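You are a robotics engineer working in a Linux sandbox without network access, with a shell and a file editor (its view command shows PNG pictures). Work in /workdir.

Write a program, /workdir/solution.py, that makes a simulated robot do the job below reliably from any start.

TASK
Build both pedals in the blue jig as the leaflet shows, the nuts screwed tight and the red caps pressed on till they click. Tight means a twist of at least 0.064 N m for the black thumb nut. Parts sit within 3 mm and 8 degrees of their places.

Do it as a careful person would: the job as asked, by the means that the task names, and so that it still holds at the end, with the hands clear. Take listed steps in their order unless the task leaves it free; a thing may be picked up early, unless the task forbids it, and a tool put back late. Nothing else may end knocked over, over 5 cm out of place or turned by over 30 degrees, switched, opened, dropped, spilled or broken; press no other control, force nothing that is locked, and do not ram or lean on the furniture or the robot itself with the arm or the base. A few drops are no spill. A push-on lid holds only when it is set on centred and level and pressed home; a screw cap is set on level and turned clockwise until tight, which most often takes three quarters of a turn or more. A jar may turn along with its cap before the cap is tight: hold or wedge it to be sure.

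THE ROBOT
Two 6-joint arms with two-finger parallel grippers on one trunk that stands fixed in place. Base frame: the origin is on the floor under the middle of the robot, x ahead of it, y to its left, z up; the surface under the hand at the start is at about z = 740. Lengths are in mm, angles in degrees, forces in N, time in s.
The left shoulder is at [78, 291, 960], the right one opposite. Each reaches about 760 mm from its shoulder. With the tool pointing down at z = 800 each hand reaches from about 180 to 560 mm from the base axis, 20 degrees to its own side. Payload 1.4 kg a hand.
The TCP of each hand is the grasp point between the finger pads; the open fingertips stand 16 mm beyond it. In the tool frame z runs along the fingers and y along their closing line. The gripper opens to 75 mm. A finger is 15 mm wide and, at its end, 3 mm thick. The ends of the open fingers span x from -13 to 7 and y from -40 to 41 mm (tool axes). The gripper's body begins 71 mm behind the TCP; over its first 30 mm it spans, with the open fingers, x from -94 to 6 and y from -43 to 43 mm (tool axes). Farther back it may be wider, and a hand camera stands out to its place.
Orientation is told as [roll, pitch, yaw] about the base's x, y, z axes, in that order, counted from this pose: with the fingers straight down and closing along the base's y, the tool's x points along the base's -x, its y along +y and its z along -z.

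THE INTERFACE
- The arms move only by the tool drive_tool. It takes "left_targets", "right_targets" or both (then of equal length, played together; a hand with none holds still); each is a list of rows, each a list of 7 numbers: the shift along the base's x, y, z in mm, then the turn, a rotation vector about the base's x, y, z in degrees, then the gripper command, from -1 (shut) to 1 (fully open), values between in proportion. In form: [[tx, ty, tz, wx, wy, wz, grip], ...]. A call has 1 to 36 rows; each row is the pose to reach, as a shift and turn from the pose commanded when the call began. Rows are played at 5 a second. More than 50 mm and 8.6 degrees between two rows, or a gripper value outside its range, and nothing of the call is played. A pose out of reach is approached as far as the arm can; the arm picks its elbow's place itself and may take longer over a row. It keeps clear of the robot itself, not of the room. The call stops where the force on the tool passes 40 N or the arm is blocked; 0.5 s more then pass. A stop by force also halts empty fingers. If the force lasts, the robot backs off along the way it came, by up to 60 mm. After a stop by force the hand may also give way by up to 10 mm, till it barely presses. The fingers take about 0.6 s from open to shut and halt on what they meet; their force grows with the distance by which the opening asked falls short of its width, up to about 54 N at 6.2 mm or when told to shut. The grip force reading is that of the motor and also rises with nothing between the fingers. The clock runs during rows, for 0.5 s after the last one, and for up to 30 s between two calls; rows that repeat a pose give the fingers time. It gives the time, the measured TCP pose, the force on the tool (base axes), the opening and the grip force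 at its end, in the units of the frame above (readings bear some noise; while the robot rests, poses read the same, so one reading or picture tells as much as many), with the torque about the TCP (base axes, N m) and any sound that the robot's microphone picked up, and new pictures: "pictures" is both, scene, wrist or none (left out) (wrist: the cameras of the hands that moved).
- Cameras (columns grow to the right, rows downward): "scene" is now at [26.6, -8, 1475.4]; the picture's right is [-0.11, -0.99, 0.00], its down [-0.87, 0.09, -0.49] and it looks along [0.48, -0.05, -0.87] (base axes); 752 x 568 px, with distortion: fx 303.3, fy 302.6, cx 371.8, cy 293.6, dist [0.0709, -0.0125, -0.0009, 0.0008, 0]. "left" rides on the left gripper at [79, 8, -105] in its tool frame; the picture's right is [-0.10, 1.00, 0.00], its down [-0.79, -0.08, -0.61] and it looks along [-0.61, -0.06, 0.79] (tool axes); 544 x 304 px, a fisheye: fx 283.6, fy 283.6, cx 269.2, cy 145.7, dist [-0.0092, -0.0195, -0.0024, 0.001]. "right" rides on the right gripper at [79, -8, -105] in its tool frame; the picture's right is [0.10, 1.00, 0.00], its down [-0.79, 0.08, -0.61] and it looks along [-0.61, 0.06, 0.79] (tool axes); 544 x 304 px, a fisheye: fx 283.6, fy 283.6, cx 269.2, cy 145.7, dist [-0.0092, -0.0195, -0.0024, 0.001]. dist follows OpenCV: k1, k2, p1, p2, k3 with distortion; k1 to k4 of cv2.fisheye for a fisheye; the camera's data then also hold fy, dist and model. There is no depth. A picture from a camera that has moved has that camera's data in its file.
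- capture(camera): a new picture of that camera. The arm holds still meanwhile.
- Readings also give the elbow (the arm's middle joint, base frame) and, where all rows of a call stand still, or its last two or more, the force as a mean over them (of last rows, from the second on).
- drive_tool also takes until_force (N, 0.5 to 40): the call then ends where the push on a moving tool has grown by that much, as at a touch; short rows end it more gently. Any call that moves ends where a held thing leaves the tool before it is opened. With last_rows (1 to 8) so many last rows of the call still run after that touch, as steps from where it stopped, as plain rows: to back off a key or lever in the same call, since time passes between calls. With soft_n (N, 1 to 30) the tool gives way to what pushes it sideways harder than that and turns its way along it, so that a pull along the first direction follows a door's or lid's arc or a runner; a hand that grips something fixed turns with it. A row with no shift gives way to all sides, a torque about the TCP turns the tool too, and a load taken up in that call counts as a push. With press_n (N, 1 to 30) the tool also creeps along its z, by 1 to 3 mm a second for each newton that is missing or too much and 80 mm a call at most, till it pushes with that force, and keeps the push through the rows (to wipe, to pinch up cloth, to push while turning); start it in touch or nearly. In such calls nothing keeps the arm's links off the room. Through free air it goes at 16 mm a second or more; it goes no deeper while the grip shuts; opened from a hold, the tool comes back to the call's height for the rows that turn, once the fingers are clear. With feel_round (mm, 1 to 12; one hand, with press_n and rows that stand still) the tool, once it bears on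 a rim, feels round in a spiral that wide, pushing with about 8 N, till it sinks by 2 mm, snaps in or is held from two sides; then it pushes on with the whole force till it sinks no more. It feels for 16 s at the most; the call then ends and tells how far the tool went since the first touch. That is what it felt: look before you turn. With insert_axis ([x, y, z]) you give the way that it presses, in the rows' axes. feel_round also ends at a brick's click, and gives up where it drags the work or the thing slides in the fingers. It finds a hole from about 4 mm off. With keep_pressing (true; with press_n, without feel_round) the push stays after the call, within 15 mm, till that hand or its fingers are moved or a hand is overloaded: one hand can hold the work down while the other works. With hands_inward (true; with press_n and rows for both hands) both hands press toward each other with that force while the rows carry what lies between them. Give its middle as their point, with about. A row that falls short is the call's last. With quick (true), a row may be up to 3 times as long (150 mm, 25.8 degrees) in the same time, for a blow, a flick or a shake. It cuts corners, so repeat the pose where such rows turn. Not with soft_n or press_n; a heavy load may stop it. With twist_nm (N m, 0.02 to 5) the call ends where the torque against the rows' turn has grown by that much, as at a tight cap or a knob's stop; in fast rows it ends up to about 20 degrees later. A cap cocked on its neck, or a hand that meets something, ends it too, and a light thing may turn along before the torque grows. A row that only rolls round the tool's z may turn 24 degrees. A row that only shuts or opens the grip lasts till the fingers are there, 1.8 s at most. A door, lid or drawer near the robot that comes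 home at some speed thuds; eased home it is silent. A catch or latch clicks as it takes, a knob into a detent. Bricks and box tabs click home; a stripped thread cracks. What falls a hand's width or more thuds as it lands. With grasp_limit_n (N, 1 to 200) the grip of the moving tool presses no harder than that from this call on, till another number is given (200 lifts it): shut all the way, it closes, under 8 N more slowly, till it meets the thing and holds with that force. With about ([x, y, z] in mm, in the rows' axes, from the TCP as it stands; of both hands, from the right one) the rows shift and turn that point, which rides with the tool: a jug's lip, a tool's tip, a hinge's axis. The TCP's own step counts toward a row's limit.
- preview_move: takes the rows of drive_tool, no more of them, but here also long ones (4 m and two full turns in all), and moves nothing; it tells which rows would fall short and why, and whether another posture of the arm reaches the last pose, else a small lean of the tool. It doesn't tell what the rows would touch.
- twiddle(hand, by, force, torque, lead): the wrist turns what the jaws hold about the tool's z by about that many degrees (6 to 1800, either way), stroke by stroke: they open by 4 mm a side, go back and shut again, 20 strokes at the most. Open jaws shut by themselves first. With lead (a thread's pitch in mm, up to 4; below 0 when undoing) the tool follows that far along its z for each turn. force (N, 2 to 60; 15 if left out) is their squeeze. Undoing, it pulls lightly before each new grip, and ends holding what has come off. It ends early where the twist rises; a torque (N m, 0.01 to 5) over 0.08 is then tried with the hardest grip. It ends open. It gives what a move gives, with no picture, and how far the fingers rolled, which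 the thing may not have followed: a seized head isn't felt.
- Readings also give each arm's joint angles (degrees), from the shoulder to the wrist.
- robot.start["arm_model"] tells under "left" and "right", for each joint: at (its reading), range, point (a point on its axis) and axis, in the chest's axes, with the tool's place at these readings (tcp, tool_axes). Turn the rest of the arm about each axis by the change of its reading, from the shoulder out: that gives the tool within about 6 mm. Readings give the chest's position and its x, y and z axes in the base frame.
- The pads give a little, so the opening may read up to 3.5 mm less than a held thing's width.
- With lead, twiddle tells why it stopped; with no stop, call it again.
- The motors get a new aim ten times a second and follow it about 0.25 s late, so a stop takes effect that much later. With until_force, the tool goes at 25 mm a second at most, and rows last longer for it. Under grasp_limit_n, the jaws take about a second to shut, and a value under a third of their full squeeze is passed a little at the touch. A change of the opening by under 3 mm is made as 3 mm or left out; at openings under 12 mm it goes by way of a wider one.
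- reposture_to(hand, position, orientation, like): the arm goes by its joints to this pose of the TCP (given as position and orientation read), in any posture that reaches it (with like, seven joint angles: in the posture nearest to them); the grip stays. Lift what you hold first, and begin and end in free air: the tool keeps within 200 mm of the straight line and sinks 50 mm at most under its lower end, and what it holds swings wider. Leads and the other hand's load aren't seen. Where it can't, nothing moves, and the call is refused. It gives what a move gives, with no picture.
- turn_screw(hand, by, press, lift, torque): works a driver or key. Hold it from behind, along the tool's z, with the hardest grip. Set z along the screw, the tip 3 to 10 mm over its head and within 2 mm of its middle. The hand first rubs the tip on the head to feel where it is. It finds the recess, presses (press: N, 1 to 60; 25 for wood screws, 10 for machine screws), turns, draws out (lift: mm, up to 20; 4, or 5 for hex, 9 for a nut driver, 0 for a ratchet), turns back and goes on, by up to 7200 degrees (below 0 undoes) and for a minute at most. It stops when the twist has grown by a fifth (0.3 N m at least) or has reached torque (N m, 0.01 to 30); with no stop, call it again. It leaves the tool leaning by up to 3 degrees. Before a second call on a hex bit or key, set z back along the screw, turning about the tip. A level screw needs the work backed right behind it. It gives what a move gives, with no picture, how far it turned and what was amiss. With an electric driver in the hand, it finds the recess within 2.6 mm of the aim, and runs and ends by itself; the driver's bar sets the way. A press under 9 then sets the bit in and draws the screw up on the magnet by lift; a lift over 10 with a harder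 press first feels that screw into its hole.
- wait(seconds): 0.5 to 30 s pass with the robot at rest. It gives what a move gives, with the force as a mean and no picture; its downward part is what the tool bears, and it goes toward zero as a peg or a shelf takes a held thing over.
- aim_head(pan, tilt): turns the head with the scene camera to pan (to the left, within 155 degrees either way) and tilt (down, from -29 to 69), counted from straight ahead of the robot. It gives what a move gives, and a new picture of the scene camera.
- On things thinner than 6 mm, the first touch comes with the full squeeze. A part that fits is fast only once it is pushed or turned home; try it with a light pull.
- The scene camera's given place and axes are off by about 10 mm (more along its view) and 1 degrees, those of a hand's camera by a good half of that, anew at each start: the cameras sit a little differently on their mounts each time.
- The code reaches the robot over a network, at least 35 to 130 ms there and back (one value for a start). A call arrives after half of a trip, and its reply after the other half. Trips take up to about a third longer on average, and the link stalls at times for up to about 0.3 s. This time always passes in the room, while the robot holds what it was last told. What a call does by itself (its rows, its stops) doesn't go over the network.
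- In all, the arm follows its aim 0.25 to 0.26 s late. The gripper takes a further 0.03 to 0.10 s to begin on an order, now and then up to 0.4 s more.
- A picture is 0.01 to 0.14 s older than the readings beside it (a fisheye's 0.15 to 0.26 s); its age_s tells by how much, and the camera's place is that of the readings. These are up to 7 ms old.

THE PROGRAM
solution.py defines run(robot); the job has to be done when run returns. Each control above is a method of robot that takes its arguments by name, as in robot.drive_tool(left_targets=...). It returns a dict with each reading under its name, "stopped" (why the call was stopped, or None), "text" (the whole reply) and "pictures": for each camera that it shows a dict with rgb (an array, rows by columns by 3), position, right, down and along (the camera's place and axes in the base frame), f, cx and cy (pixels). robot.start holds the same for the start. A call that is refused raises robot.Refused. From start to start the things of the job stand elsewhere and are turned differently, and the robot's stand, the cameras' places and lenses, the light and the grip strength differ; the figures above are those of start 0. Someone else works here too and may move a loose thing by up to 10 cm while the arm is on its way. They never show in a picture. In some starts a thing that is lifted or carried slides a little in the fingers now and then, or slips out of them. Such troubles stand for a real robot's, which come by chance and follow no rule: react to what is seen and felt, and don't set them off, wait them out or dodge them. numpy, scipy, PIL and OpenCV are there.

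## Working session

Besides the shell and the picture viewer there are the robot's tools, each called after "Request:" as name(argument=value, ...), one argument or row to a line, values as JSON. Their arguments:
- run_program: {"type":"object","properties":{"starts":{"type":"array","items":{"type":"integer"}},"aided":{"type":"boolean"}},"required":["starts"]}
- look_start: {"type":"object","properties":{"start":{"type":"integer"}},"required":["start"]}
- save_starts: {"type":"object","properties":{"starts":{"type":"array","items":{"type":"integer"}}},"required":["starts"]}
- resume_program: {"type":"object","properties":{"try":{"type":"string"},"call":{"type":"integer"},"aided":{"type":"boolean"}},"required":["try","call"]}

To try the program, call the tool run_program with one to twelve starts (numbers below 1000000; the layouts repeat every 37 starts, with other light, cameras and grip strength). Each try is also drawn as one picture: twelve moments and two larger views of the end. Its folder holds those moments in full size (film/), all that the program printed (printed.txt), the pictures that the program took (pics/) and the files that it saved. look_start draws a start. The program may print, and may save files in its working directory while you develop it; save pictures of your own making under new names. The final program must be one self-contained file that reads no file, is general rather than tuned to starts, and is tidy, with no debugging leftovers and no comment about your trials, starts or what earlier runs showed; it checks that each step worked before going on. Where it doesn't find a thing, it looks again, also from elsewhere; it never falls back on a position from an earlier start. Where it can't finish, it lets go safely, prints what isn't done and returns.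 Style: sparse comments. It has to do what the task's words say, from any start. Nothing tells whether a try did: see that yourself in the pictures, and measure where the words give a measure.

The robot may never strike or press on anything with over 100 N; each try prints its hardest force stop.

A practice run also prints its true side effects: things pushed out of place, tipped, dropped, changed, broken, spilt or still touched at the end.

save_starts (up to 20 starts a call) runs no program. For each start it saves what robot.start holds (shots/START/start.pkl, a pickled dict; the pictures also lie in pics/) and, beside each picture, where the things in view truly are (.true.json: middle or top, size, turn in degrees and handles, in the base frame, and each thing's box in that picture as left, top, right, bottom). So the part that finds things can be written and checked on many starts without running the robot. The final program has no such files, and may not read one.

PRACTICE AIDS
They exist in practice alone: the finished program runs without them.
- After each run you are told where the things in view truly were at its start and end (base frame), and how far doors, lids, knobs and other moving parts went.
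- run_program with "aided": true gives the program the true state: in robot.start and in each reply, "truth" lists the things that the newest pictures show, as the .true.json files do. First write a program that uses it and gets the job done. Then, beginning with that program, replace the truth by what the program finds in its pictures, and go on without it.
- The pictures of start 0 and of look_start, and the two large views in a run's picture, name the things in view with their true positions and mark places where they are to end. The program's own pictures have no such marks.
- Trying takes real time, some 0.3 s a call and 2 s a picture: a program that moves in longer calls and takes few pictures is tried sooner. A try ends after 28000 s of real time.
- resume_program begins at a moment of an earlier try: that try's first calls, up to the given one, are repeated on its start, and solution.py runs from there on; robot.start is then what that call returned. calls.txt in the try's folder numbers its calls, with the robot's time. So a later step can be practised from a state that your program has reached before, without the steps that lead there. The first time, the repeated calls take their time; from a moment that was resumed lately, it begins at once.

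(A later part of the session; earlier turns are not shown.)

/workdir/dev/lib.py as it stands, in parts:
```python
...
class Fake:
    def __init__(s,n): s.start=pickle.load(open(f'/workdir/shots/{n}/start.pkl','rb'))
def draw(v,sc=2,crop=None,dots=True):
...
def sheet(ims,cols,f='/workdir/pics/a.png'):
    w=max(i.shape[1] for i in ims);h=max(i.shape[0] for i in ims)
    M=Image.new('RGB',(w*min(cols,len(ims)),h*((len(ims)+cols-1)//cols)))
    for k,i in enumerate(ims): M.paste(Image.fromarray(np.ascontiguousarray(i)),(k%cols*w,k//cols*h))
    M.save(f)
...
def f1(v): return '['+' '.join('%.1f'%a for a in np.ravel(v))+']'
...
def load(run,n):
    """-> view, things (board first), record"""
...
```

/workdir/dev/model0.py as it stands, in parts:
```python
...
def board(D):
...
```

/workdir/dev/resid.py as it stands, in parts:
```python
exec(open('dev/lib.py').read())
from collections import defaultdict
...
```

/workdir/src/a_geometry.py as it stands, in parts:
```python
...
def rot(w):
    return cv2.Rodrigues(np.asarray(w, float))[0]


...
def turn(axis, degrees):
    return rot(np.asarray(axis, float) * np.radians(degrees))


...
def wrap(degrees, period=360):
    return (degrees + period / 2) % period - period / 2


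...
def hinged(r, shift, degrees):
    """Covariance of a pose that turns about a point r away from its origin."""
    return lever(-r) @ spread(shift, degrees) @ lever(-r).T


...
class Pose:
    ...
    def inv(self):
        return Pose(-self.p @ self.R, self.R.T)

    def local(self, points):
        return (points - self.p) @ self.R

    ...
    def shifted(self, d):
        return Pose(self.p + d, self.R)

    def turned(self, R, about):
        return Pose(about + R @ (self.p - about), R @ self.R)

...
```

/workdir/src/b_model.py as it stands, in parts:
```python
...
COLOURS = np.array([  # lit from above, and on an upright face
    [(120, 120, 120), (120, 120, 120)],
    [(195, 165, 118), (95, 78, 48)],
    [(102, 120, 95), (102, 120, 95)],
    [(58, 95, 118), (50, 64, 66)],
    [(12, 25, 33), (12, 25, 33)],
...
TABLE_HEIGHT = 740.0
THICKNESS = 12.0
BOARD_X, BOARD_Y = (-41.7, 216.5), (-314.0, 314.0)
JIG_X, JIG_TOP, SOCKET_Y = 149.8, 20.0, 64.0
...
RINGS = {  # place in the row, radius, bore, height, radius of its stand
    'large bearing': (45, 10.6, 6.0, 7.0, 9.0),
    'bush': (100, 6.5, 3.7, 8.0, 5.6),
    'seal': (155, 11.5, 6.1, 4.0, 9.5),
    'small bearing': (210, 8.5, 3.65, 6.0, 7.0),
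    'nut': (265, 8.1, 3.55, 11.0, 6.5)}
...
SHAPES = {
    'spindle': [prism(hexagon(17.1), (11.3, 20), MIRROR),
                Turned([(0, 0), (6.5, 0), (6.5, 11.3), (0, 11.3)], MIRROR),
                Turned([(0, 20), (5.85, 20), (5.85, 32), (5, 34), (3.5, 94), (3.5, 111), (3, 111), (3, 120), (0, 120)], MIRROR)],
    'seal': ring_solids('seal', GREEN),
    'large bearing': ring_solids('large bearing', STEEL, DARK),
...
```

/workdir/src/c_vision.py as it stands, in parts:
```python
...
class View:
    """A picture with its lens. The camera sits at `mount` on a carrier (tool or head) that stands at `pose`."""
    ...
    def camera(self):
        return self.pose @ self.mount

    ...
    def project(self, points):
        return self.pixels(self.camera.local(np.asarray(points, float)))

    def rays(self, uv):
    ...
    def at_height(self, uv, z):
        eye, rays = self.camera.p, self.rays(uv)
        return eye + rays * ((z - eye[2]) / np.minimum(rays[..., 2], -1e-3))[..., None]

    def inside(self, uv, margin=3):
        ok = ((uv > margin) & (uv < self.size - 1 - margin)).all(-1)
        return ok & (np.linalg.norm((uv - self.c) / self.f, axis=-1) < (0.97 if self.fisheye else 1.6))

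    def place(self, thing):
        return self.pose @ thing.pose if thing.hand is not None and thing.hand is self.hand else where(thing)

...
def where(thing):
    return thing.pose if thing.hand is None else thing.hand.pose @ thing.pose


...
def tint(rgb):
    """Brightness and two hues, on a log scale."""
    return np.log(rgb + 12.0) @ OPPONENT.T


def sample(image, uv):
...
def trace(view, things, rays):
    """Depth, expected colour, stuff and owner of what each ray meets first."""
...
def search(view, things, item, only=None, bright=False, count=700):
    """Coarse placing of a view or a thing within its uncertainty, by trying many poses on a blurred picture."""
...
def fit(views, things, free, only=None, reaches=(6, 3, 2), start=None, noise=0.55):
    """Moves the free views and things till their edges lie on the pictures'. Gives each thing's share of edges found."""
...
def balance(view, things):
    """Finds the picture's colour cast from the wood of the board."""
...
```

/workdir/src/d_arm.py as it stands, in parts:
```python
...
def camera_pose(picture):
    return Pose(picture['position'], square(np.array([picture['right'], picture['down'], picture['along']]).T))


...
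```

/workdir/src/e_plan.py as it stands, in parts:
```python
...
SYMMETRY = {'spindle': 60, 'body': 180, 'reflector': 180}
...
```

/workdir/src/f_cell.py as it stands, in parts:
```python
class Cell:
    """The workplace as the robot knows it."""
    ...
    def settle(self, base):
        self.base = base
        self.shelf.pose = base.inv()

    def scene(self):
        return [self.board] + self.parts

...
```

View /workdir/pics/leaf0.png

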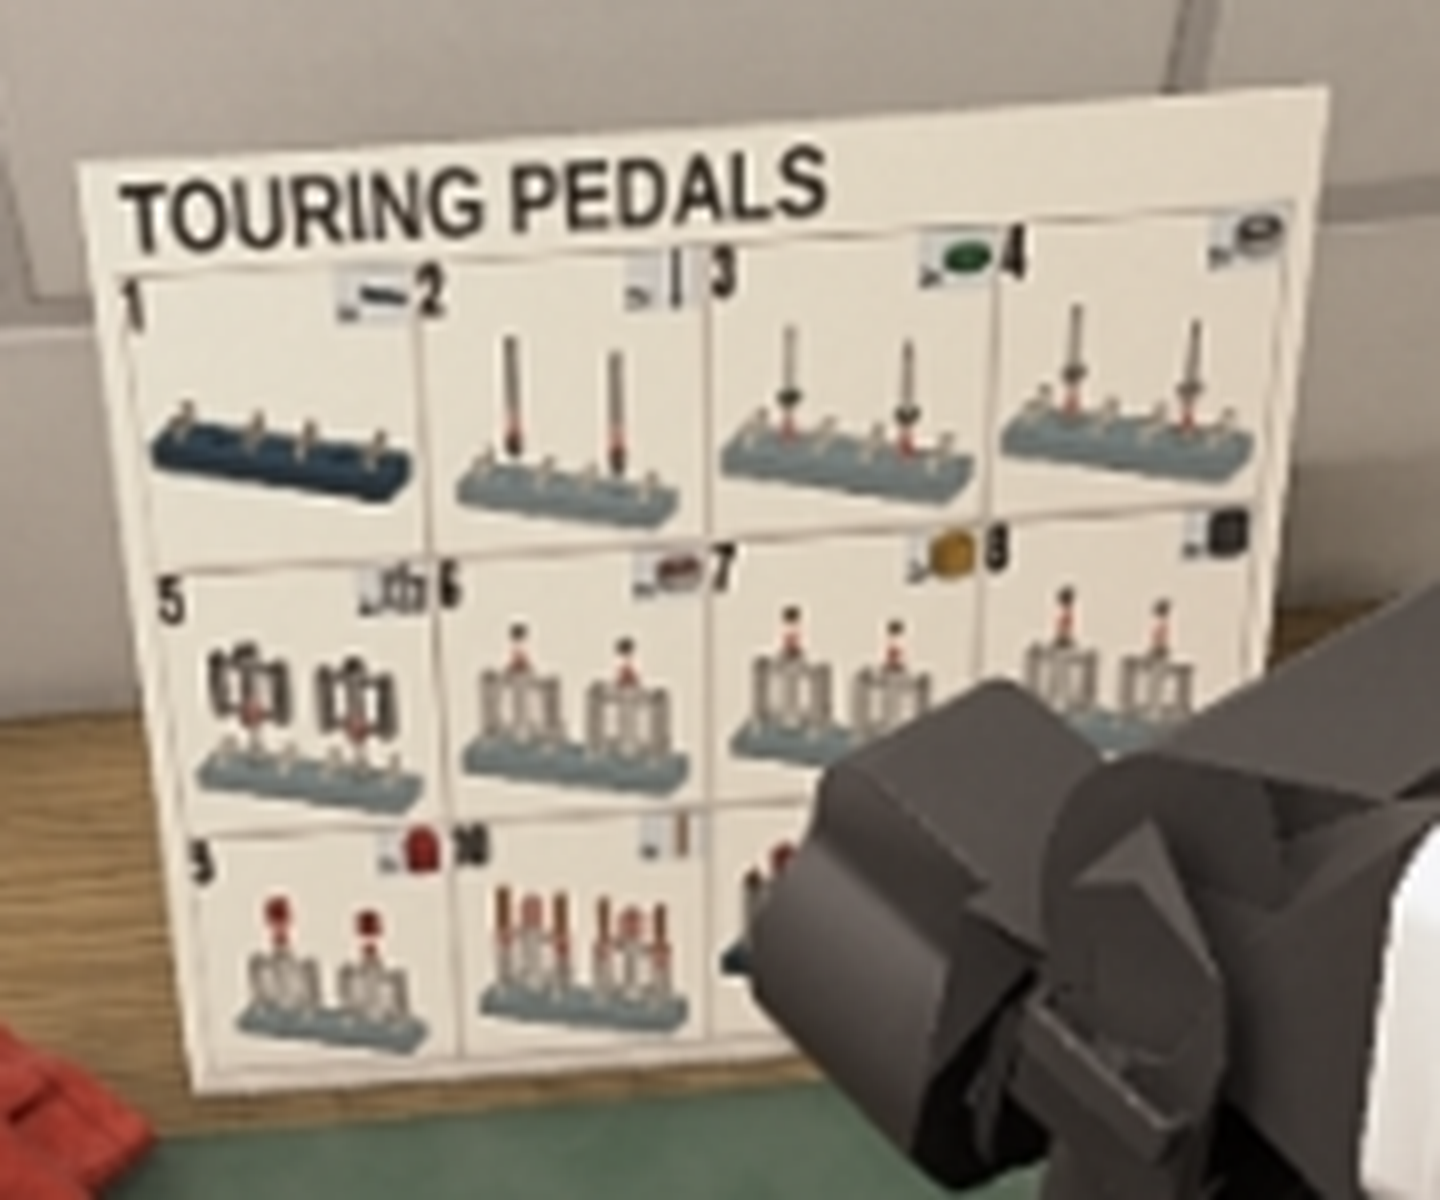

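```bash
cd /workdir && python3 - <<'EOF'
from PIL import Image
ims=[Image.open('runs/004_start0/pics/%s_left.png'%n).rotate(180) for n in ('021','024','027')]
M=Image.new('RGB',(1088,608*3))
for k,i in enumerate(ims): M.paste(i.resize((1088,608),Image.BICUBIC),(0,608*k))
M.save('pics/a.png')
EOF
```

```text
(no output)
```

View /workdir/pics/a.png

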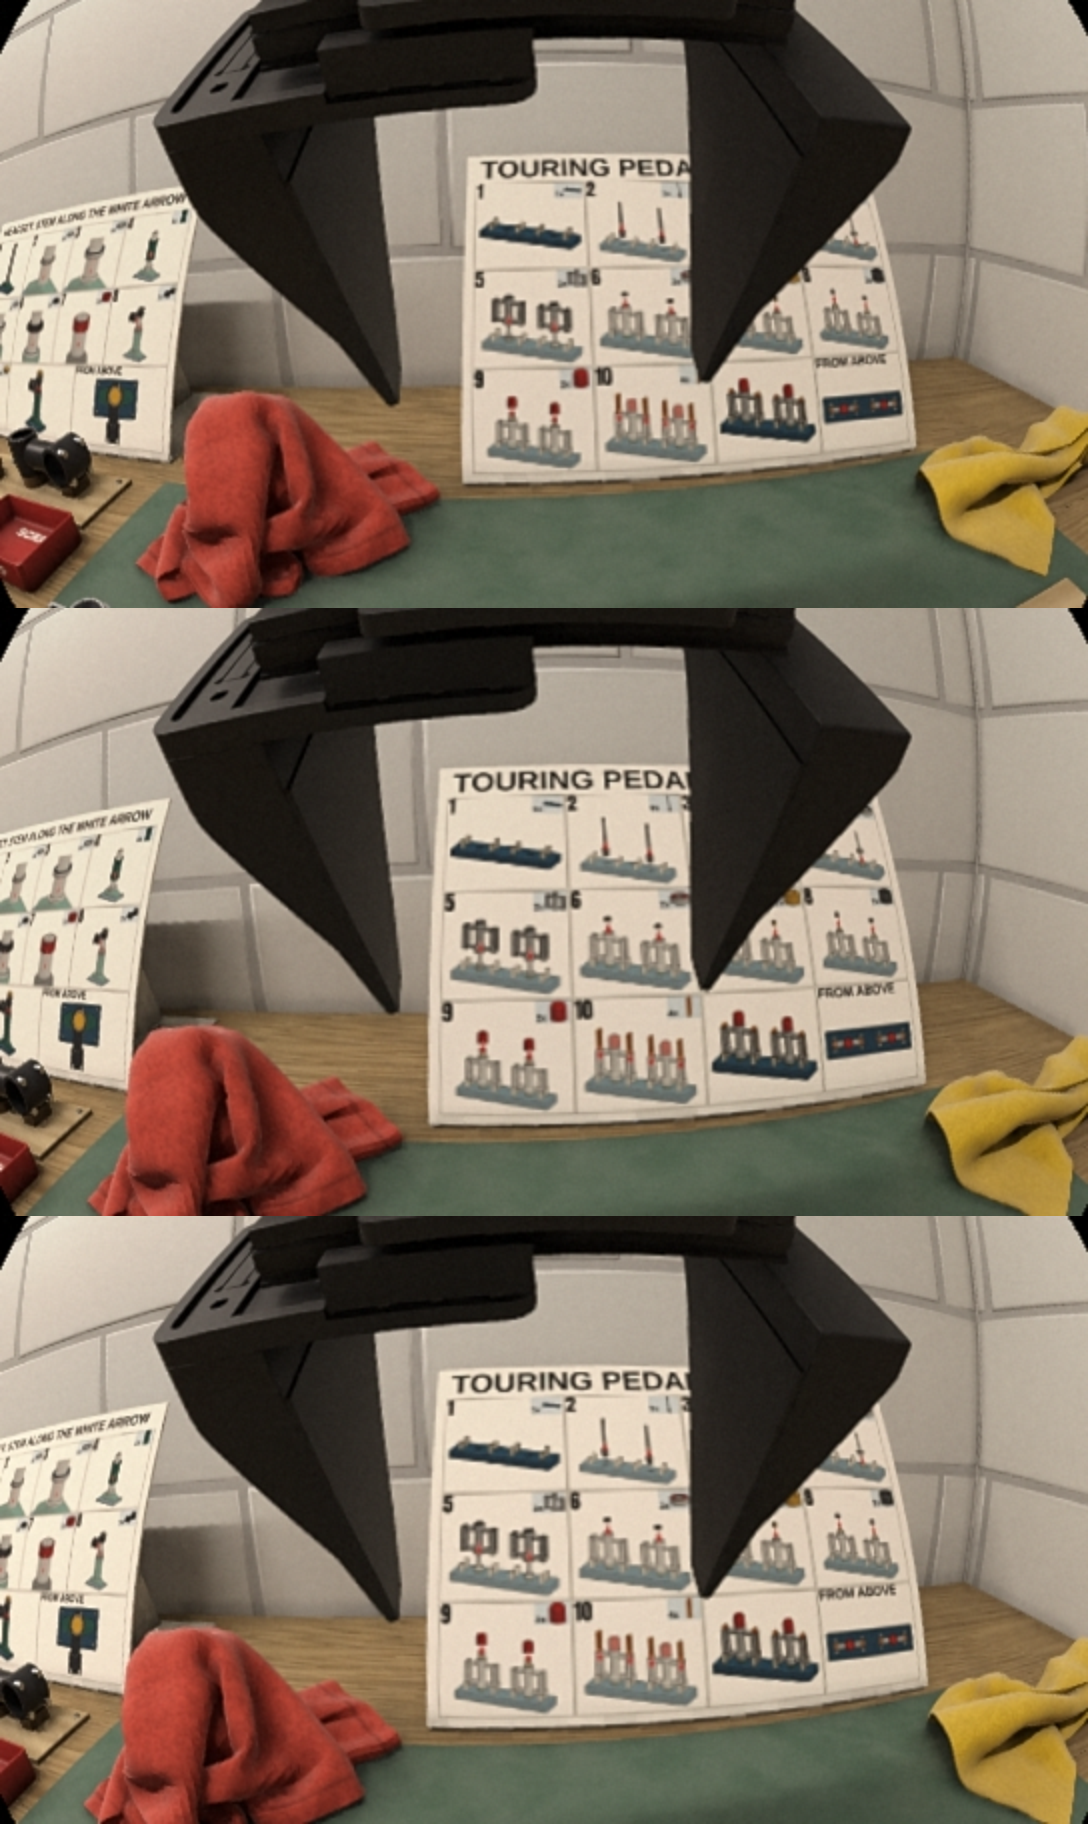

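```bash
cd /workdir && python3 - <<'EOF'
from PIL import Image
import glob
ims=[Image.open('runs/004_start0/pics/%s_left.png'%n).rotate(180).crop(b).resize((700,560),Image.LANCZOS) for n,b in (('024',(350,192,415,244)),('027',(350,192,415,244)))]
M=Image.new('RGB',(1400,560))
for k,i in enumerate(ims): M.paste(i,(700*k,0))
M.save('pics/a.png')
EOF
```

```text
(no output)
```

View /workdir/pics/a.png

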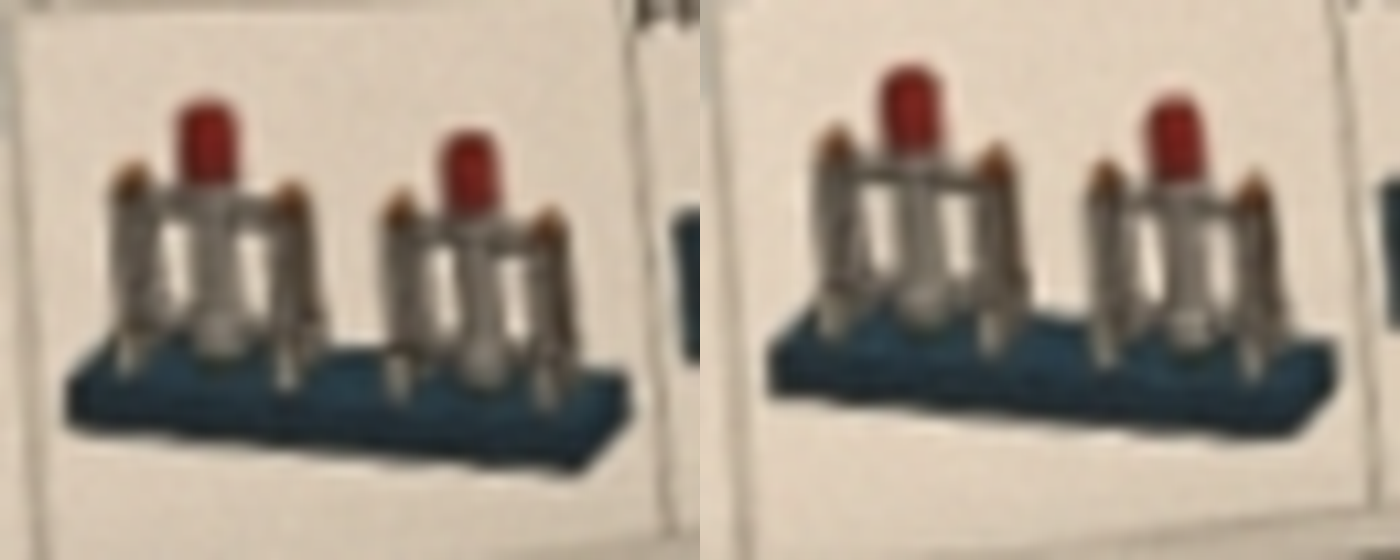

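```bash
cd /workdir && export OMP_NUM_THREADS=1
python3 - <<'EOF'
import json,pickle
t=json.load(open('/workdir/shots/7/pics/000_scene.true.json')) if 0 else None
import glob
print(glob.glob('/workdir/shots/7/*'),glob.glob('/workdir/shots/7/pics/*'))
s=pickle.load(open('/workdir/runs/005_start7/snap_001_scene.pkl','rb')); print(type(s), s.keys() if hasattr(s,'keys') else len(s))
for f in glob.glob('/workdir/shots/7/pics/*scene.true.json'):
    t=json.load(open(f)); 
    for a in (t if isinstance(t,list) else t.get('things',t)):
        if 'body' in str(a): print(a)
EOF
cat tab2.py
```

```text
['/workdir/shots/7/start.pkl', '/workdir/shots/7/pics'] ['/workdir/shots/7/pics/000_scene.png', '/workdir/shots/7/pics/000_left.json', '/workdir/shots/7/pics/000_left.png', '/workdir/shots/7/pics/000_scene.json', '/workdir/shots/7/pics/000_scene.true.json', '/workdir/shots/7/pics/000_right.true.json', '/workdir/shots/7/pics/000_right.png', '/workdir/shots/7/pics/000_left.true.json', '/workdir/shots/7/pics/000_right.json']
<class 'dict'> dict_keys(['tag', 'cam', 'pic', 'truth', 'st'])
{'name': 'pedal body', 'centre': [290.0, 235.0, 792.0], 'size': [87.0, 26.0, 80.0], 'yaw': -99.0, 'tilt': 0, 'foot_top_z': [752.0, 832.0], 'box': [175, 313, 239, 340]}
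{'name': 'pedal body', 'centre': [223.0, -450.0, 764.0], 'size': [87.0, 26.0, 80.0], 'yaw': 179.0, 'tilt': 74, 'foot_top_z': [740.0, 788.0], 'box': [544, 258, 595, 305]}
import json,pickle,sys,os
import numpy as np
for s in range(37):
    th={}
    for c in ['scene','left','right']:
        for t in json.load(open(f'shots/{s}/pics/000_{c}.true.json'))['things']:
            th[(t['name'],tuple(t['centre']))]=t
    st=pickle.load(open(f'shots/{s}/start.pkl','rb'))
    lb=[k[1] for k in th if k[0]=='large pedal bearing']
    o=np.mean(lb,0)
    print(s,'origin',o[:2],len(th),'bodies',[(tuple(int(x) for x in np.array(k[1])-[o[0],o[1],0]),int(v['yaw']),v['tilt'],v['foot_top_z']) for k,v in sorted(th.items()) if k[0]=='pedal body'], [ (k[0],k[1],v['yaw'],v['tilt']) for k,v in th.items() if k[0]!='pedal body' and (v['tilt'] or v['yaw']!=-90)])
```

```bash
cd /workdir && export OMP_NUM_THREADS=1 && cat > t1.py <<'EOF'
exec(open('dev/lib.py').read())
ims=[]
for n in (2,3,7,8,10,15,16,26):
    s=pickle.load(open(f'runs/005_start{n}/snap_001_scene.pkl','rb'))
    T=json.load(open(f'shots/{n}/pics/000_scene.true.json'))['things']
    st=pickle.load(open(f'shots/{n}/start.pkl','rb'))
    lb=[t['centre'] for c in ('scene','left','right') for t in json.load(open(f'shots/{n}/pics/000_{c}.true.json'))['things'] if t['name']=='large pedal bearing']
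    O=np.mean(np.unique(lb,axis=0),0); O[2]=752
    v=View(s['pic'],Pose(O).inv()@camera_pose(s['pic']))
    gx,gy=np.meshgrid(np.arange(520,-200,-2.),np.arange(520,-520,-2.),indexing='ij')
    uv=v.project(np.stack([gx,gy,0*gx-6],-1))
    im=sample(v.image,uv).astype('u1').copy()
    for x in range(-100,501,100): cv2.line(im,(0,(520-x)//2),(8,(520-x)//2),(255,255,0))
    cv2.putText(im,str(n),(10,20),0,.6,(255,255,255))
    ims.append(im)
    print(n,O,[(t['name'],np.round(np.array(t['centre'])-O).tolist(),t['size']) for t in s['truth'] or [] if t['name'] not in ('large pedal bearing','pedal spindle','green shaft seal','small pedal bearing','brass bush','amber reflector','pedal body')])
sheet(ims,3)
EOF
python3 t1.py
```

```text
2 [432.  75. 752.] []
3 [382. -25. 752.] []
7 [232. -75. 752.] []
8 [382. -75. 752.] []
10 [282. -25. 752.] []
15 [432. -25. 752.] []
16 [382. -25. 752.] []
26 [432. -25. 752.] []
```

View /workdir/pics/a.png

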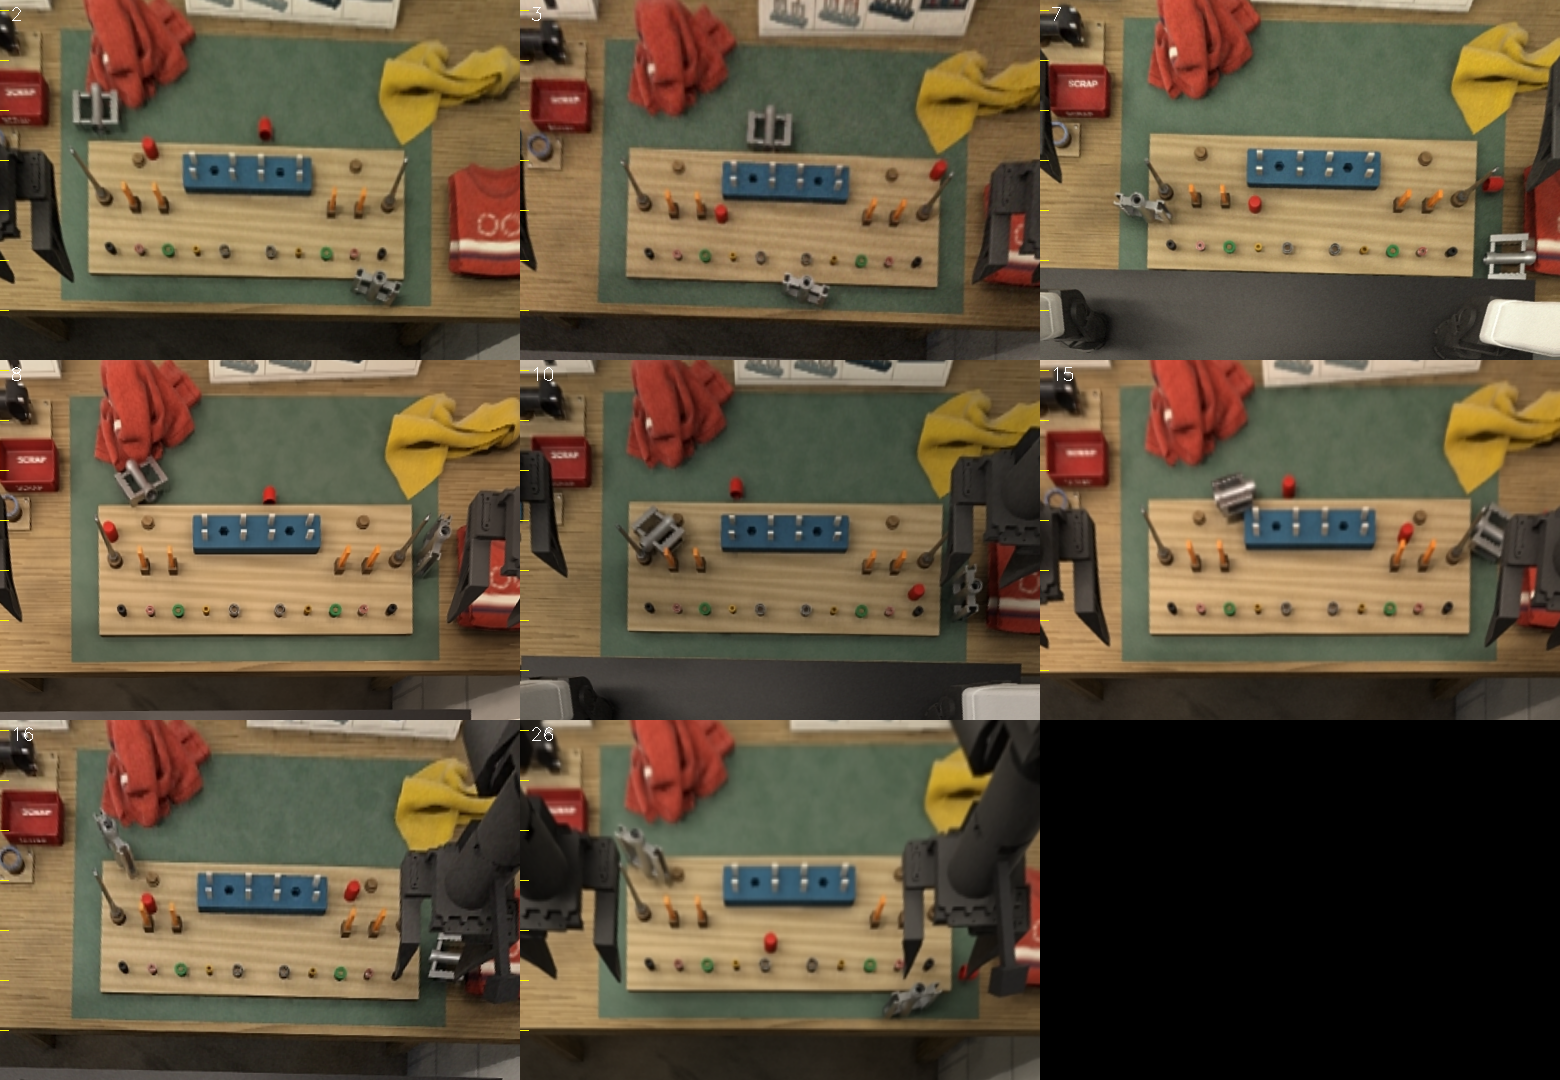

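```bash
cd /workdir && export OMP_NUM_THREADS=1 && mv src/g_work.py src/h_work.py && cat > src/g_find.py <<'EOF'


AREA = np.array([(-130, -430), (400, 430)])
ON_END, ON_BACK, ON_SIDE, INVERTED = np.eye(3), turn(Y, 90), turn(X, 90), turn(X, 180)
RESTS = {'body': (ON_END, ON_BACK, ON_SIDE, INVERTED), 'cap': (ON_END, ON_BACK, INVERTED), 'spindle': (ON_END, turn(Y, 93)),
         'reflector': (ON_END, ON_BACK, ON_SIDE), **{kind: (ON_END, ON_BACK) for kind in RINGS}}
LOOKS = {'spindle': (MIRROR, STEEL), 'seal': (GREEN,), 'large bearing': (STEEL, DARK), 'body': (ALLOY,),
         'small bearing': (STEEL, ROSE), 'bush': (BRASS,), 'nut': (BLACK,), 'cap': (RED,), 'reflector': (AMBER,)}


def unlikeness(colour, stuffs):
    """Squared distance of tints from the shades that these stuffs take on."""
    misses = []
    for stuff in stuffs:
        lit, shaded = tint(COLOURS[stuff])
        hue = 0.055 + 0.09 * np.linalg.norm(lit[1:]) ** 1.5
        tolerance = np.array([0.4, hue, 1.2 * hue])
        offset, way = (colour - shaded) / tolerance, (lit - shaded) / tolerance
        share = np.clip(offset @ way / (way @ way + 1e-6), -0.2, 1.2)
        misses.append(((offset - share[..., None] * way) ** 2).sum(-1))
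    return np.min(misses, 0)


def within(points, margin=0.0):
    return ((points[..., :2] > AREA[0] - margin) & (points[..., :2] < AREA[1] + margin)).all(-1)


def floor_at(point):
    return 0.0 if BOARD_X[0] < point[0] < BOARD_X[1] and BOARD_Y[0] < point[1] < BOARD_Y[1] else -THICKNESS


def evidence(view, known, kind):
    """For each pixel: does it show a thing of this kind (1) or not (-1)? Where something known may hide one, 0."""
    uv = np.stack(np.meshgrid(*(np.arange(0.5, n, 2) for n in view.size)), -1)
    near = view.inside(uv) & (within(view.at_height(uv, 0)) | within(view.at_height(uv, 60)))
    stuff = np.full(near.shape, FINGER)
    stuff[near] = trace(view, known + view.riders, view.rays(uv[near]))[2]
    twins = unlikeness(tint(COLOURS), LOOKS[kind]).min(1) < 10
    twins[[OTHER, WOOD, MAT]], twins[FINGER] = False, True
    hidden, doubtful = (cv2.resize(cv2.dilate(mask.astype(np.uint8), np.ones((grow, grow))), view.rgb.shape[1::-1]) > 0
                        for mask, grow in ((~np.isin(stuff, (OTHER, WOOD, MAT, BLUE)), 1), (twins[stuff], 3)))
    colour = tint(cv2.GaussianBlur(view.image, (0, 0), 0.6)) - view.cast
    votes = np.tanh((np.minimum(unlikeness(colour, (WOOD, MAT)), 14) - unlikeness(colour, LOOKS[kind])) / 5)
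    return np.where(doubtful, 0, np.where(hidden, np.maximum(votes, 0), votes)).astype(np.float32)


class Silhouette:
    """A kind of part as convex pieces, to be matched with the evidence of some views."""

    def __init__(self, kind, views, votes):
        pieces, a = [], np.radians(np.arange(0, 360, 30))
        for solid in SHAPES[kind]:
            if isinstance(solid, Block):
                pieces.append(solid.corners)
            else:
                pieces += [np.vstack([np.c_[r * np.cos(a), r * np.sin(a), z + 0 * a] for r, z in solid.profile[k:k + 2]])
                           for k in np.flatnonzero(solid.z1 > solid.z0)]
        self.points, self.cuts = np.vstack(pieces), np.cumsum([len(piece) for piece in pieces])[:-1]
        self.middle = (self.points.min(0) + self.points.max(0)) / 2
        self.radius = np.linalg.norm(self.points - self.middle, axis=1).max()
        self.kind, self.views, self.votes = kind, views, votes

    def resting(self, place, R, floor):
        offsets = (self.points - self.middle) @ R.T
        return Pose(np.r_[place[:2], floor - offsets[:, 2].min()] - R @ self.middle, R)

    def draw(self, view, pose):
        """A patch that adds up the evidence inside the outline, less that just around it; and its corner in the picture."""
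        uv = view.project(pose @ self.points)
        corner = np.floor(uv.min(0)).astype(int) - 5
        mask = np.zeros(np.minimum(np.ceil(uv.max(0)).astype(int) - corner + 6, 500)[::-1], np.uint8)
        for piece in np.split(np.round((uv - corner) * 16).astype(np.int32), self.cuts):
            cv2.fillConvexPoly(mask, cv2.convexHull(piece), 1, 8, 4)
        return mask, corner

    def scale(self, view, pose):
        return (np.linalg.norm(pose @ self.middle - view.camera.p) / view.f[0] / self.radius) ** 2 * (1 if view.fisheye else 0.4)

    def score(self, pose):
        total = 0.0
        for view, votes in zip(self.views, self.votes):
            mask, corner = self.draw(view, pose)
            total += float((patch(votes, corner, mask.shape[::-1]) * mask).sum()) * self.scale(view, pose)
        return total

    def guesses(self, place, reach):
        """For each way of resting, the best place nearby; best first."""
        steps = np.linspace(-reach, reach, 31)
        shifts = np.stack(np.meshgrid(steps, steps, [0.0]), -1).reshape(-1, 3)
        floors = {floor_at(place + self.radius * d) for d in (X, -X, Y, -Y)}
        found = []
        for rest, floor in itertools.product(RESTS[self.kind], floors):
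            upright = abs(rest[2, 2]) > 0.9
            for yaw in range(0, SYMMETRY.get(self.kind, 1) if upright else 360, 6 if self.kind == 'spindle' else 12):
                pose, total = self.resting(place, turn(Z, yaw) @ rest, floor), 0.0
                for view, votes in zip(self.views, self.votes):
                    mask, corner = self.draw(view, pose)
                    moves = view.project(pose @ self.middle + shifts) - view.project(pose @ self.middle)
                    wide = int(min(np.abs(moves).max(), 150)) + 2
                    sums = cv2.matchTemplate(patch(votes, corner - wide, np.add(mask.shape[::-1], 2 * wide)), mask.astype(np.float32), cv2.TM_CCORR)
                    total = total + sample(sums, moves + wide)[:, 0] * self.scale(view, pose)
                found.append((total.max(), pose.shifted(shifts[total.argmax()])))
        return sorted(found, key=lambda guess: -guess[0])

    def climb(self, pose):
        rng, score = np.random.default_rng(0), self.score(pose)
        for size in np.geomspace(1, 0.15, 260):
            step = rng.standard_normal(6) * (rng.random(6) < 0.5) * size * (2.5, 2.5, 2.5, 0.1, 0.1, 0.1)
            other = pose.turned(rot(step[3:]), pose @ self.middle).shifted(step[:3])
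            better = self.score(other)
            if better > score:
                pose, score = other, better
        return score, pose


def patch(image, corner, size):
    out = np.zeros(size[::-1], np.float32)
    low, high = np.maximum(corner, 0), np.minimum(np.add(corner, size), image.shape[::-1])
    if (high > low).all():
        out[low[1] - corner[1]:high[1] - corner[1], low[0] - corner[0]:high[0] - corner[0]] = image[low[1]:high[1], low[0]:high[0]]
    return out


def sightings(view, votes, kind):
    """Places where a view shows something of about the right colour and size; likeliest first."""
    shape = Silhouette(kind, [], [])
    height = min(shape.middle[2], 25) - 6
    ground = np.stack(np.meshgrid(*(np.arange(a, b, 2.0) for a, b in AREA.T), [height], indexing='ij'), -1)[:, :, 0]
    uv = view.project(ground)
    flat = np.maximum(sample(votes, uv)[..., 0], 0) * view.inside(uv)
    size = min(shape.radius, 40) / 2
    peaks = cv2.GaussianBlur(flat, (0, 0), 0.6 * size) - 1.3 * cv2.GaussianBlur(flat, (0, 0), 1.6 * size)
    tops = np.argwhere((peaks == cv2.dilate(peaks, np.ones((2 * int(size) + 3,) * 2))) & (peaks > 0.03))
    return sorted(((float(peaks[i, j]), ground[i, j]) for i, j in tops), key=lambda top: -top[0])


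def find_board(cell, picture):
    """The board's pose in the base frame, from the blue jig and then all edges; None where it does not show."""
    given = camera_pose(picture)
    view = View(picture, given)
    blue = cv2.morphologyEx((unlikeness(tint(view.image), (BLUE,)) < 14).astype(np.uint8), cv2.MORPH_CLOSE, np.ones((5, 5)))
    count, labels, stats, _ = cv2.connectedComponentsWithStats(blue)
    for k in 1 + np.argsort(-stats[1:, cv2.CC_STAT_AREA])[:4]:
        points = view.at_height(np.argwhere(labels == k)[:, ::-1], TABLE_HEIGHT + THICKNESS + JIG_TOP - 4)[:, :2]
        middle, sides, yaw = cv2.minAreaRect(points.astype(np.float32))
        if 170 < max(sides) < 300 and min(sides) < 130:
            base = Pose((*middle, TABLE_HEIGHT + THICKNESS), turn(Z, wrap(yaw + 90 * (sides[0] > sides[1]), 180))) @ Pose(-X * JIG_X)
            seen = View(picture, base.inv() @ given, cov=hinged(base.local(given.p) * -1 + X * JIG_X, (12, 12, 15), (1.5, 1.5, 2.5)))
            search(seen, [cell.board], seen)
            balance(seen, [cell.board])
            fit([seen], cell.scene(), [seen], reaches=(5, 3, 2, 2))
            if cell.board.found > 0.45:
                R = turn(Z, (given @ seen.pose.inv()).yaw)
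                return Pose((*(given.p - R @ seen.pose.p)[:2], TABLE_HEIGHT + THICKNESS), R), seen
    return None, None
EOF
sed -i 's/\[(102, 120, 95), (102, 120, 95)\],/[(102, 120, 95), (70, 84, 64)],/' src/b_model.py
cat >> dev/lib.py <<'EOF'
def origin(n):
    lb=[t['centre'] for c in ('scene','left','right') for t in json.load(open(f'/workdir/shots/{n%37}/pics/000_{c}.true.json'))['things'] if t['name']=='large pedal bearing']
    O=np.mean(np.unique(lb,axis=0),0); O[2]=752; return O
def true_bodies(n):
    th={tuple(t['centre']):t for c in ('scene','left','right') for t in json.load(open(f'/workdir/shots/{n%37}/pics/000_{c}.true.json'))['things'] if t['name']=='pedal body'}
    return [(np.array(k)-origin(n),t['yaw'],t['tilt']) for k,t in th.items()]
EOF
cat > t1.py <<'EOF'
exec(open('dev/lib.py').read())
ims=[]
for n in (2,3,7,8,10,15,16,26):
    s=pickle.load(open(f'runs/005_start{n}/snap_001_scene.pkl','rb'))
    c=Cell(Fake(n)); t0=time.time()
    base,v=find_board(c,s['pic'])
    print(n,f1(base.p-origin(n)),'%.1f'%base.yaw,'found %.2f'%c.board.found,f1(v.cast*10),'%.1fs'%(time.time()-t0))
    c.settle(base)
    out=v.rgb.copy()
    for kind in ('body','cap'):
        e=evidence(v,c.scene(),kind)
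        S=sightings(v,e,kind)
        print('  ',kind,[('%.2f'%a,f1(p[:2])) for a,p in S[:5]],'%.1fs'%(time.time()-t0))
        if kind=='body': im=np.stack([e*127+127]*3,-1)
        else: im[e>0.2]=(255,0,0)
    print('  true',[(f1(p),y,t) for p,y,t in true_bodies(n)])
    uv=v.project([(x,y,0) for x in AREA[:,0] for y in AREA[:,1]]); a=np.maximum(uv.min(0).astype(int),0); b=uv.max(0).astype(int)
    ims.append(cv2.resize(im[a[1]:b[1],a[0]:b[0]].astype('u1'),(520,260)))
sheet(ims,3)
EOF
python3 t1.py
```

```text
2 [5.1 -0.2 0.0] -0.1 found 0.81 [-1.1 -0.2 0.2] 0.5s
   body [('0.38', '[260.0 280.0]'), ('0.38', '[-66.0 -254.0]'), ('0.31', '[134.0 428.0]'), ('0.19', '[12.0 382.0]'), ('0.03', '[204.0 -46.0]')] 0.7s
   cap [('0.47', '[-16.0 -430.0]'), ('0.43', '[200.0 192.0]'), ('0.42', '[244.0 -34.0]'), ('0.35', '[152.0 -430.0]'), ('0.32', '[58.0 -430.0]')] 0.9s
  true [('[279.0 295.0 2.0]', -90.0, 89), ('[-72.0 -249.0 28.0]', 70.0, 0)]
3 [2.1 -15.8 0.0] -1.6 found 0.84 [-2.0 0.4 0.3] 0.5s
   body [('0.41', '[28.0 -430.0]'), ('0.38', '[246.0 34.0]'), ('0.37', '[-64.0 -46.0]')] 0.7s
   cap [('0.43', '[188.0 -306.0]'), ('0.41', '[86.0 126.0]'), ('0.35', '[-24.0 -430.0]'), ('0.26', '[258.0 410.0]'), ('0.24', '[324.0 412.0]')] 0.8s
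  true [('[264.0 35.0 1.0]', -92.0, 90), ('[-68.0 -42.0 28.0]', -106.0, 0)]
7 [0.7 -12.0 0.0] -1.5 found 0.94 [-0.9 -0.1 0.3] 0.4s
   body [('0.32', '[160.0 -430.0]'), ('0.29', '[74.0 326.0]'), ('0.05', '[-84.0 36.0]'), ('0.05', '[-84.0 -46.0]'), ('0.05', '[-84.0 152.0]')] 0.6s
   cap [('0.44', '[132.0 -344.0]'), ('0.39', '[84.0 108.0]'), ('0.34', '[54.0 -430.0]'), ('0.31', '[104.0 -430.0]'), ('0.26', '[262.0 410.0]')] 0.8s
  true [('[58.0 310.0 40.0]', -99.0, 0), ('[-9.0 -375.0 12.0]', 179.0, 74)]Traceback (most recent call last):
  File "/workdir/t1.py", line 7, in <module>
    print(n,f1(base.p-origin(n)),'%.1f'%base.yaw,'found %.2f'%c.board.found,f1(v.cast*10),'%.1fs'%(time.time()-t0))
               ^^^^^^
AttributeError: 'NoneType' object has no attribute 'p'
```

View /workdir/pics/a.png

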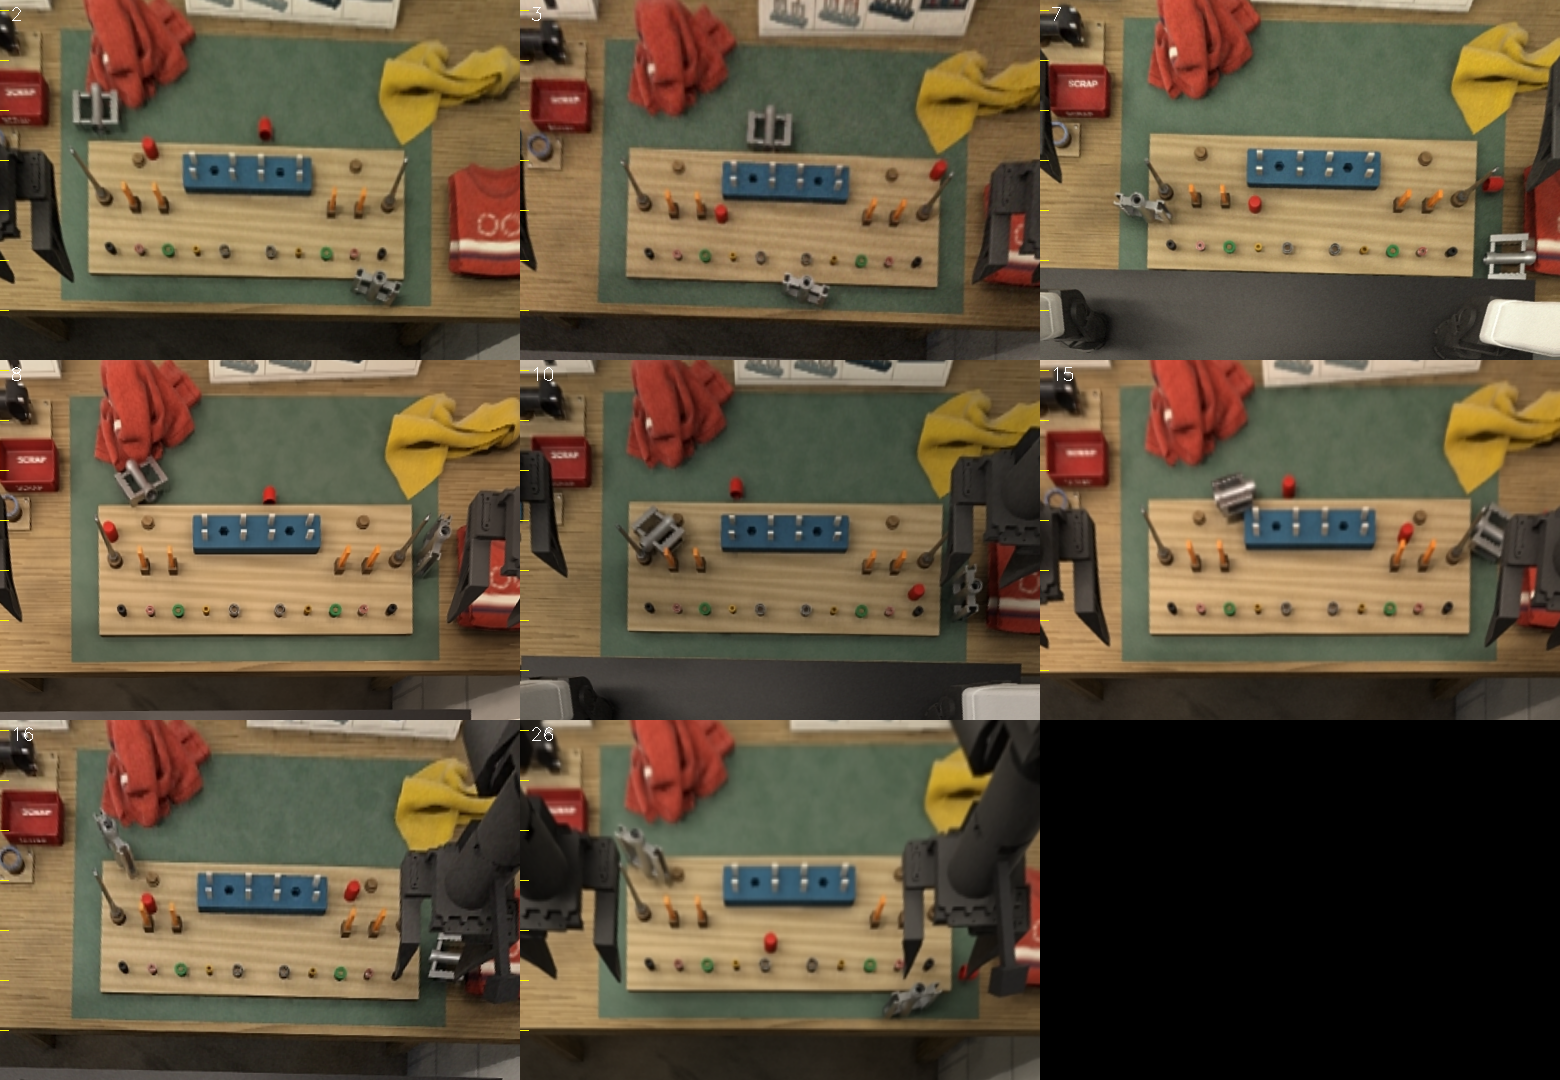

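```bash
cd /workdir && export OMP_NUM_THREADS=1 && python3 - <<'EOF'
s=open('src/g_find.py').read()
s=s.replace("(unlikeness(tint(view.image), (BLUE,)) < 14).astype(np.uint8)","(tint(view.image)[..., 1:] < (-0.25, -0.15)).all(2).astype(np.uint8)")
s=s.replace("(within(view.at_height(uv, 0)) | within(view.at_height(uv, 60)))","within(view.at_height(uv, 0), 90)")
s=s.replace("np.arange(a, b, 2.0) for a, b in AREA.T","np.arange(a - 80, b + 80, 2.0) for a, b in AREA.T")
s=s.replace("& (peaks > 0.03))","& (peaks > 0.03) & within(ground))")
s=s.replace("AREA = np.array([(-130, -430), (400, 430)])","AREA = np.array([(-125, -410), (390, 410)])")
open('src/g_find.py','w').write(s)
EOF
python3 t1.py
```

```text
2 [5.1 -0.3 0.0] -0.1 found 0.81 [-1.1 -0.2 0.2] 0.4s
   body [('0.38', '[261.0 280.0]'), ('0.31', '[-63.0 -254.0]'), ('0.23', '[129.0 400.0]'), ('0.20', '[15.0 384.0]'), ('0.03', '[205.0 -46.0]')] 0.7s
   cap [('0.43', '[199.0 192.0]'), ('0.42', '[245.0 -34.0]'), ('0.26', '[257.0 406.0]'), ('0.20', '[297.0 224.0]'), ('0.18', '[339.0 292.0]')] 0.9s
  true [('[279.0 295.0 2.0]', -90.0, 89), ('[-72.0 -249.0 28.0]', 70.0, 0)]
3 [2.2 -15.7 0.0] -1.6 found 0.84 [-2.0 0.4 0.3] 0.4s
   body [('0.38', '[247.0 34.0]'), ('0.24', '[-59.0 -44.0]')] 0.7s
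   cap [('0.43', '[189.0 -306.0]'), ('0.41', '[87.0 126.0]'), ('0.26', '[257.0 408.0]'), ('0.19', '[319.0 294.0]'), ('0.15', '[143.0 -404.0]')] 0.9s
  true [('[264.0 35.0 1.0]', -92.0, 90), ('[-68.0 -42.0 28.0]', -106.0, 0)]
7 [0.7 -12.0 0.0] -1.5 found 0.94 [-0.9 -0.1 0.3] 0.6s
   body [('0.29', '[73.0 326.0]'), ('0.11', '[7.0 -374.0]'), ('0.08', '[-83.0 408.0]')] 0.9s
   cap [('0.44', '[131.0 -342.0]'), ('0.39', '[83.0 108.0]'), ('0.26', '[263.0 408.0]'), ('0.20', '[321.0 296.0]'), ('0.14', '[363.0 144.0]')] 1.0s
  true [('[58.0 310.0 40.0]', -99.0, 0), ('[-9.0 -375.0 12.0]', 179.0, 74)]
8 [14.5 2.2 0.0] 0.4 found 0.87 [-0.6 0.5 0.3] 0.3s
   body [('0.36', '[245.0 224.0]'), ('0.14', '[111.0 -336.0]')] 0.5s
   cap [('0.43', '[159.0 288.0]'), ('0.39', '[229.0 -26.0]'), ('0.26', '[147.0 -408.0]'), ('0.26', '[257.0 408.0]'), ('0.21', '[319.0 296.0]')] 0.6s
  true [('[264.0 228.0 4.0]', 122.0, 95), ('[116.0 -340.0 28.0]', -17.0, 0)]
10 [5.9 5.5 0.0] -1.0 found 0.93 [-3.4 0.1 0.1] 0.4s
   body [('0.40', '[145.0 244.0]'), ('0.26', '[49.0 -350.0]'), ('0.23', '[251.0 -362.0]')] 0.6s
   cap [('0.42', '[241.0 96.0]'), ('0.41', '[41.0 -264.0]'), ('0.28', '[261.0 408.0]'), ('0.19', '[321.0 294.0]'), ('0.14', '[363.0 144.0]')] 0.8s
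  true [('[142.0 249.0 20.0]', 51.0, 81), ('[30.0 -348.0 28.0]', -176.0, 0)]
15 [-4.4 -15.7 0.0] 0.1 found 0.80 [-0.6 0.5 0.3] 0.4s
   body [('0.46', '[213.0 144.0]'), ('0.30', '[131.0 -362.0]'), ('0.15', '[-1.0 -374.0]')] 0.6s
   cap [('0.41', '[235.0 40.0]'), ('0.41', '[145.0 -186.0]'), ('0.26', '[257.0 408.0]'), ('0.19', '[319.0 294.0]'), ('0.13', '[361.0 144.0]')] 0.8s
  true [('[216.0 143.0 14.0]', -162.0, 90), ('[146.0 -359.0 4.0]', -27.0, 95)]
16 [10.4 -6.9 0.0] -1.2 found 0.81 [-1.1 -0.1 -0.4] 0.3s
   body [('0.29', '[253.0 292.0]'), ('0.19', '[199.0 -294.0]'), ('0.09', '[15.0 -360.0]'), ('0.04', '[103.0 -370.0]')] 0.6s
   cap [('0.43', '[163.0 -176.0]'), ('0.42', '[127.0 220.0]'), ('0.25', '[257.0 408.0]'), ('0.18', '[319.0 294.0]'), ('0.13', '[299.0 224.0]')] 0.7s
  true [('[216.0 274.0 40.0]', 36.0, 0), ('[34.0 -373.0 12.0]', 168.0, 74)]
26 [11.3 -7.6 0.0] -0.3 found 0.79 [-2.1 -0.1 -0.1] 0.3s
   body [('0.29', '[187.0 -250.0]'), ('0.26', '[-67.0 -232.0]'), ('0.20', '[223.0 292.0]'), ('0.18', '[79.0 -402.0]'), ('0.17', '[49.0 344.0]')] 0.5s
   cap [('0.41', '[45.0 34.0]'), ('0.35', '[279.0 406.0]'), ('0.26', '[-15.0 -338.0]'), ('0.18', '[319.0 294.0]'), ('0.13', '[299.0 224.0]')] 0.7s
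  true [('[186.0 269.0 40.0]', -120.0, 0), ('[-74.0 -228.0 28.0]', 104.0, 0)]
```

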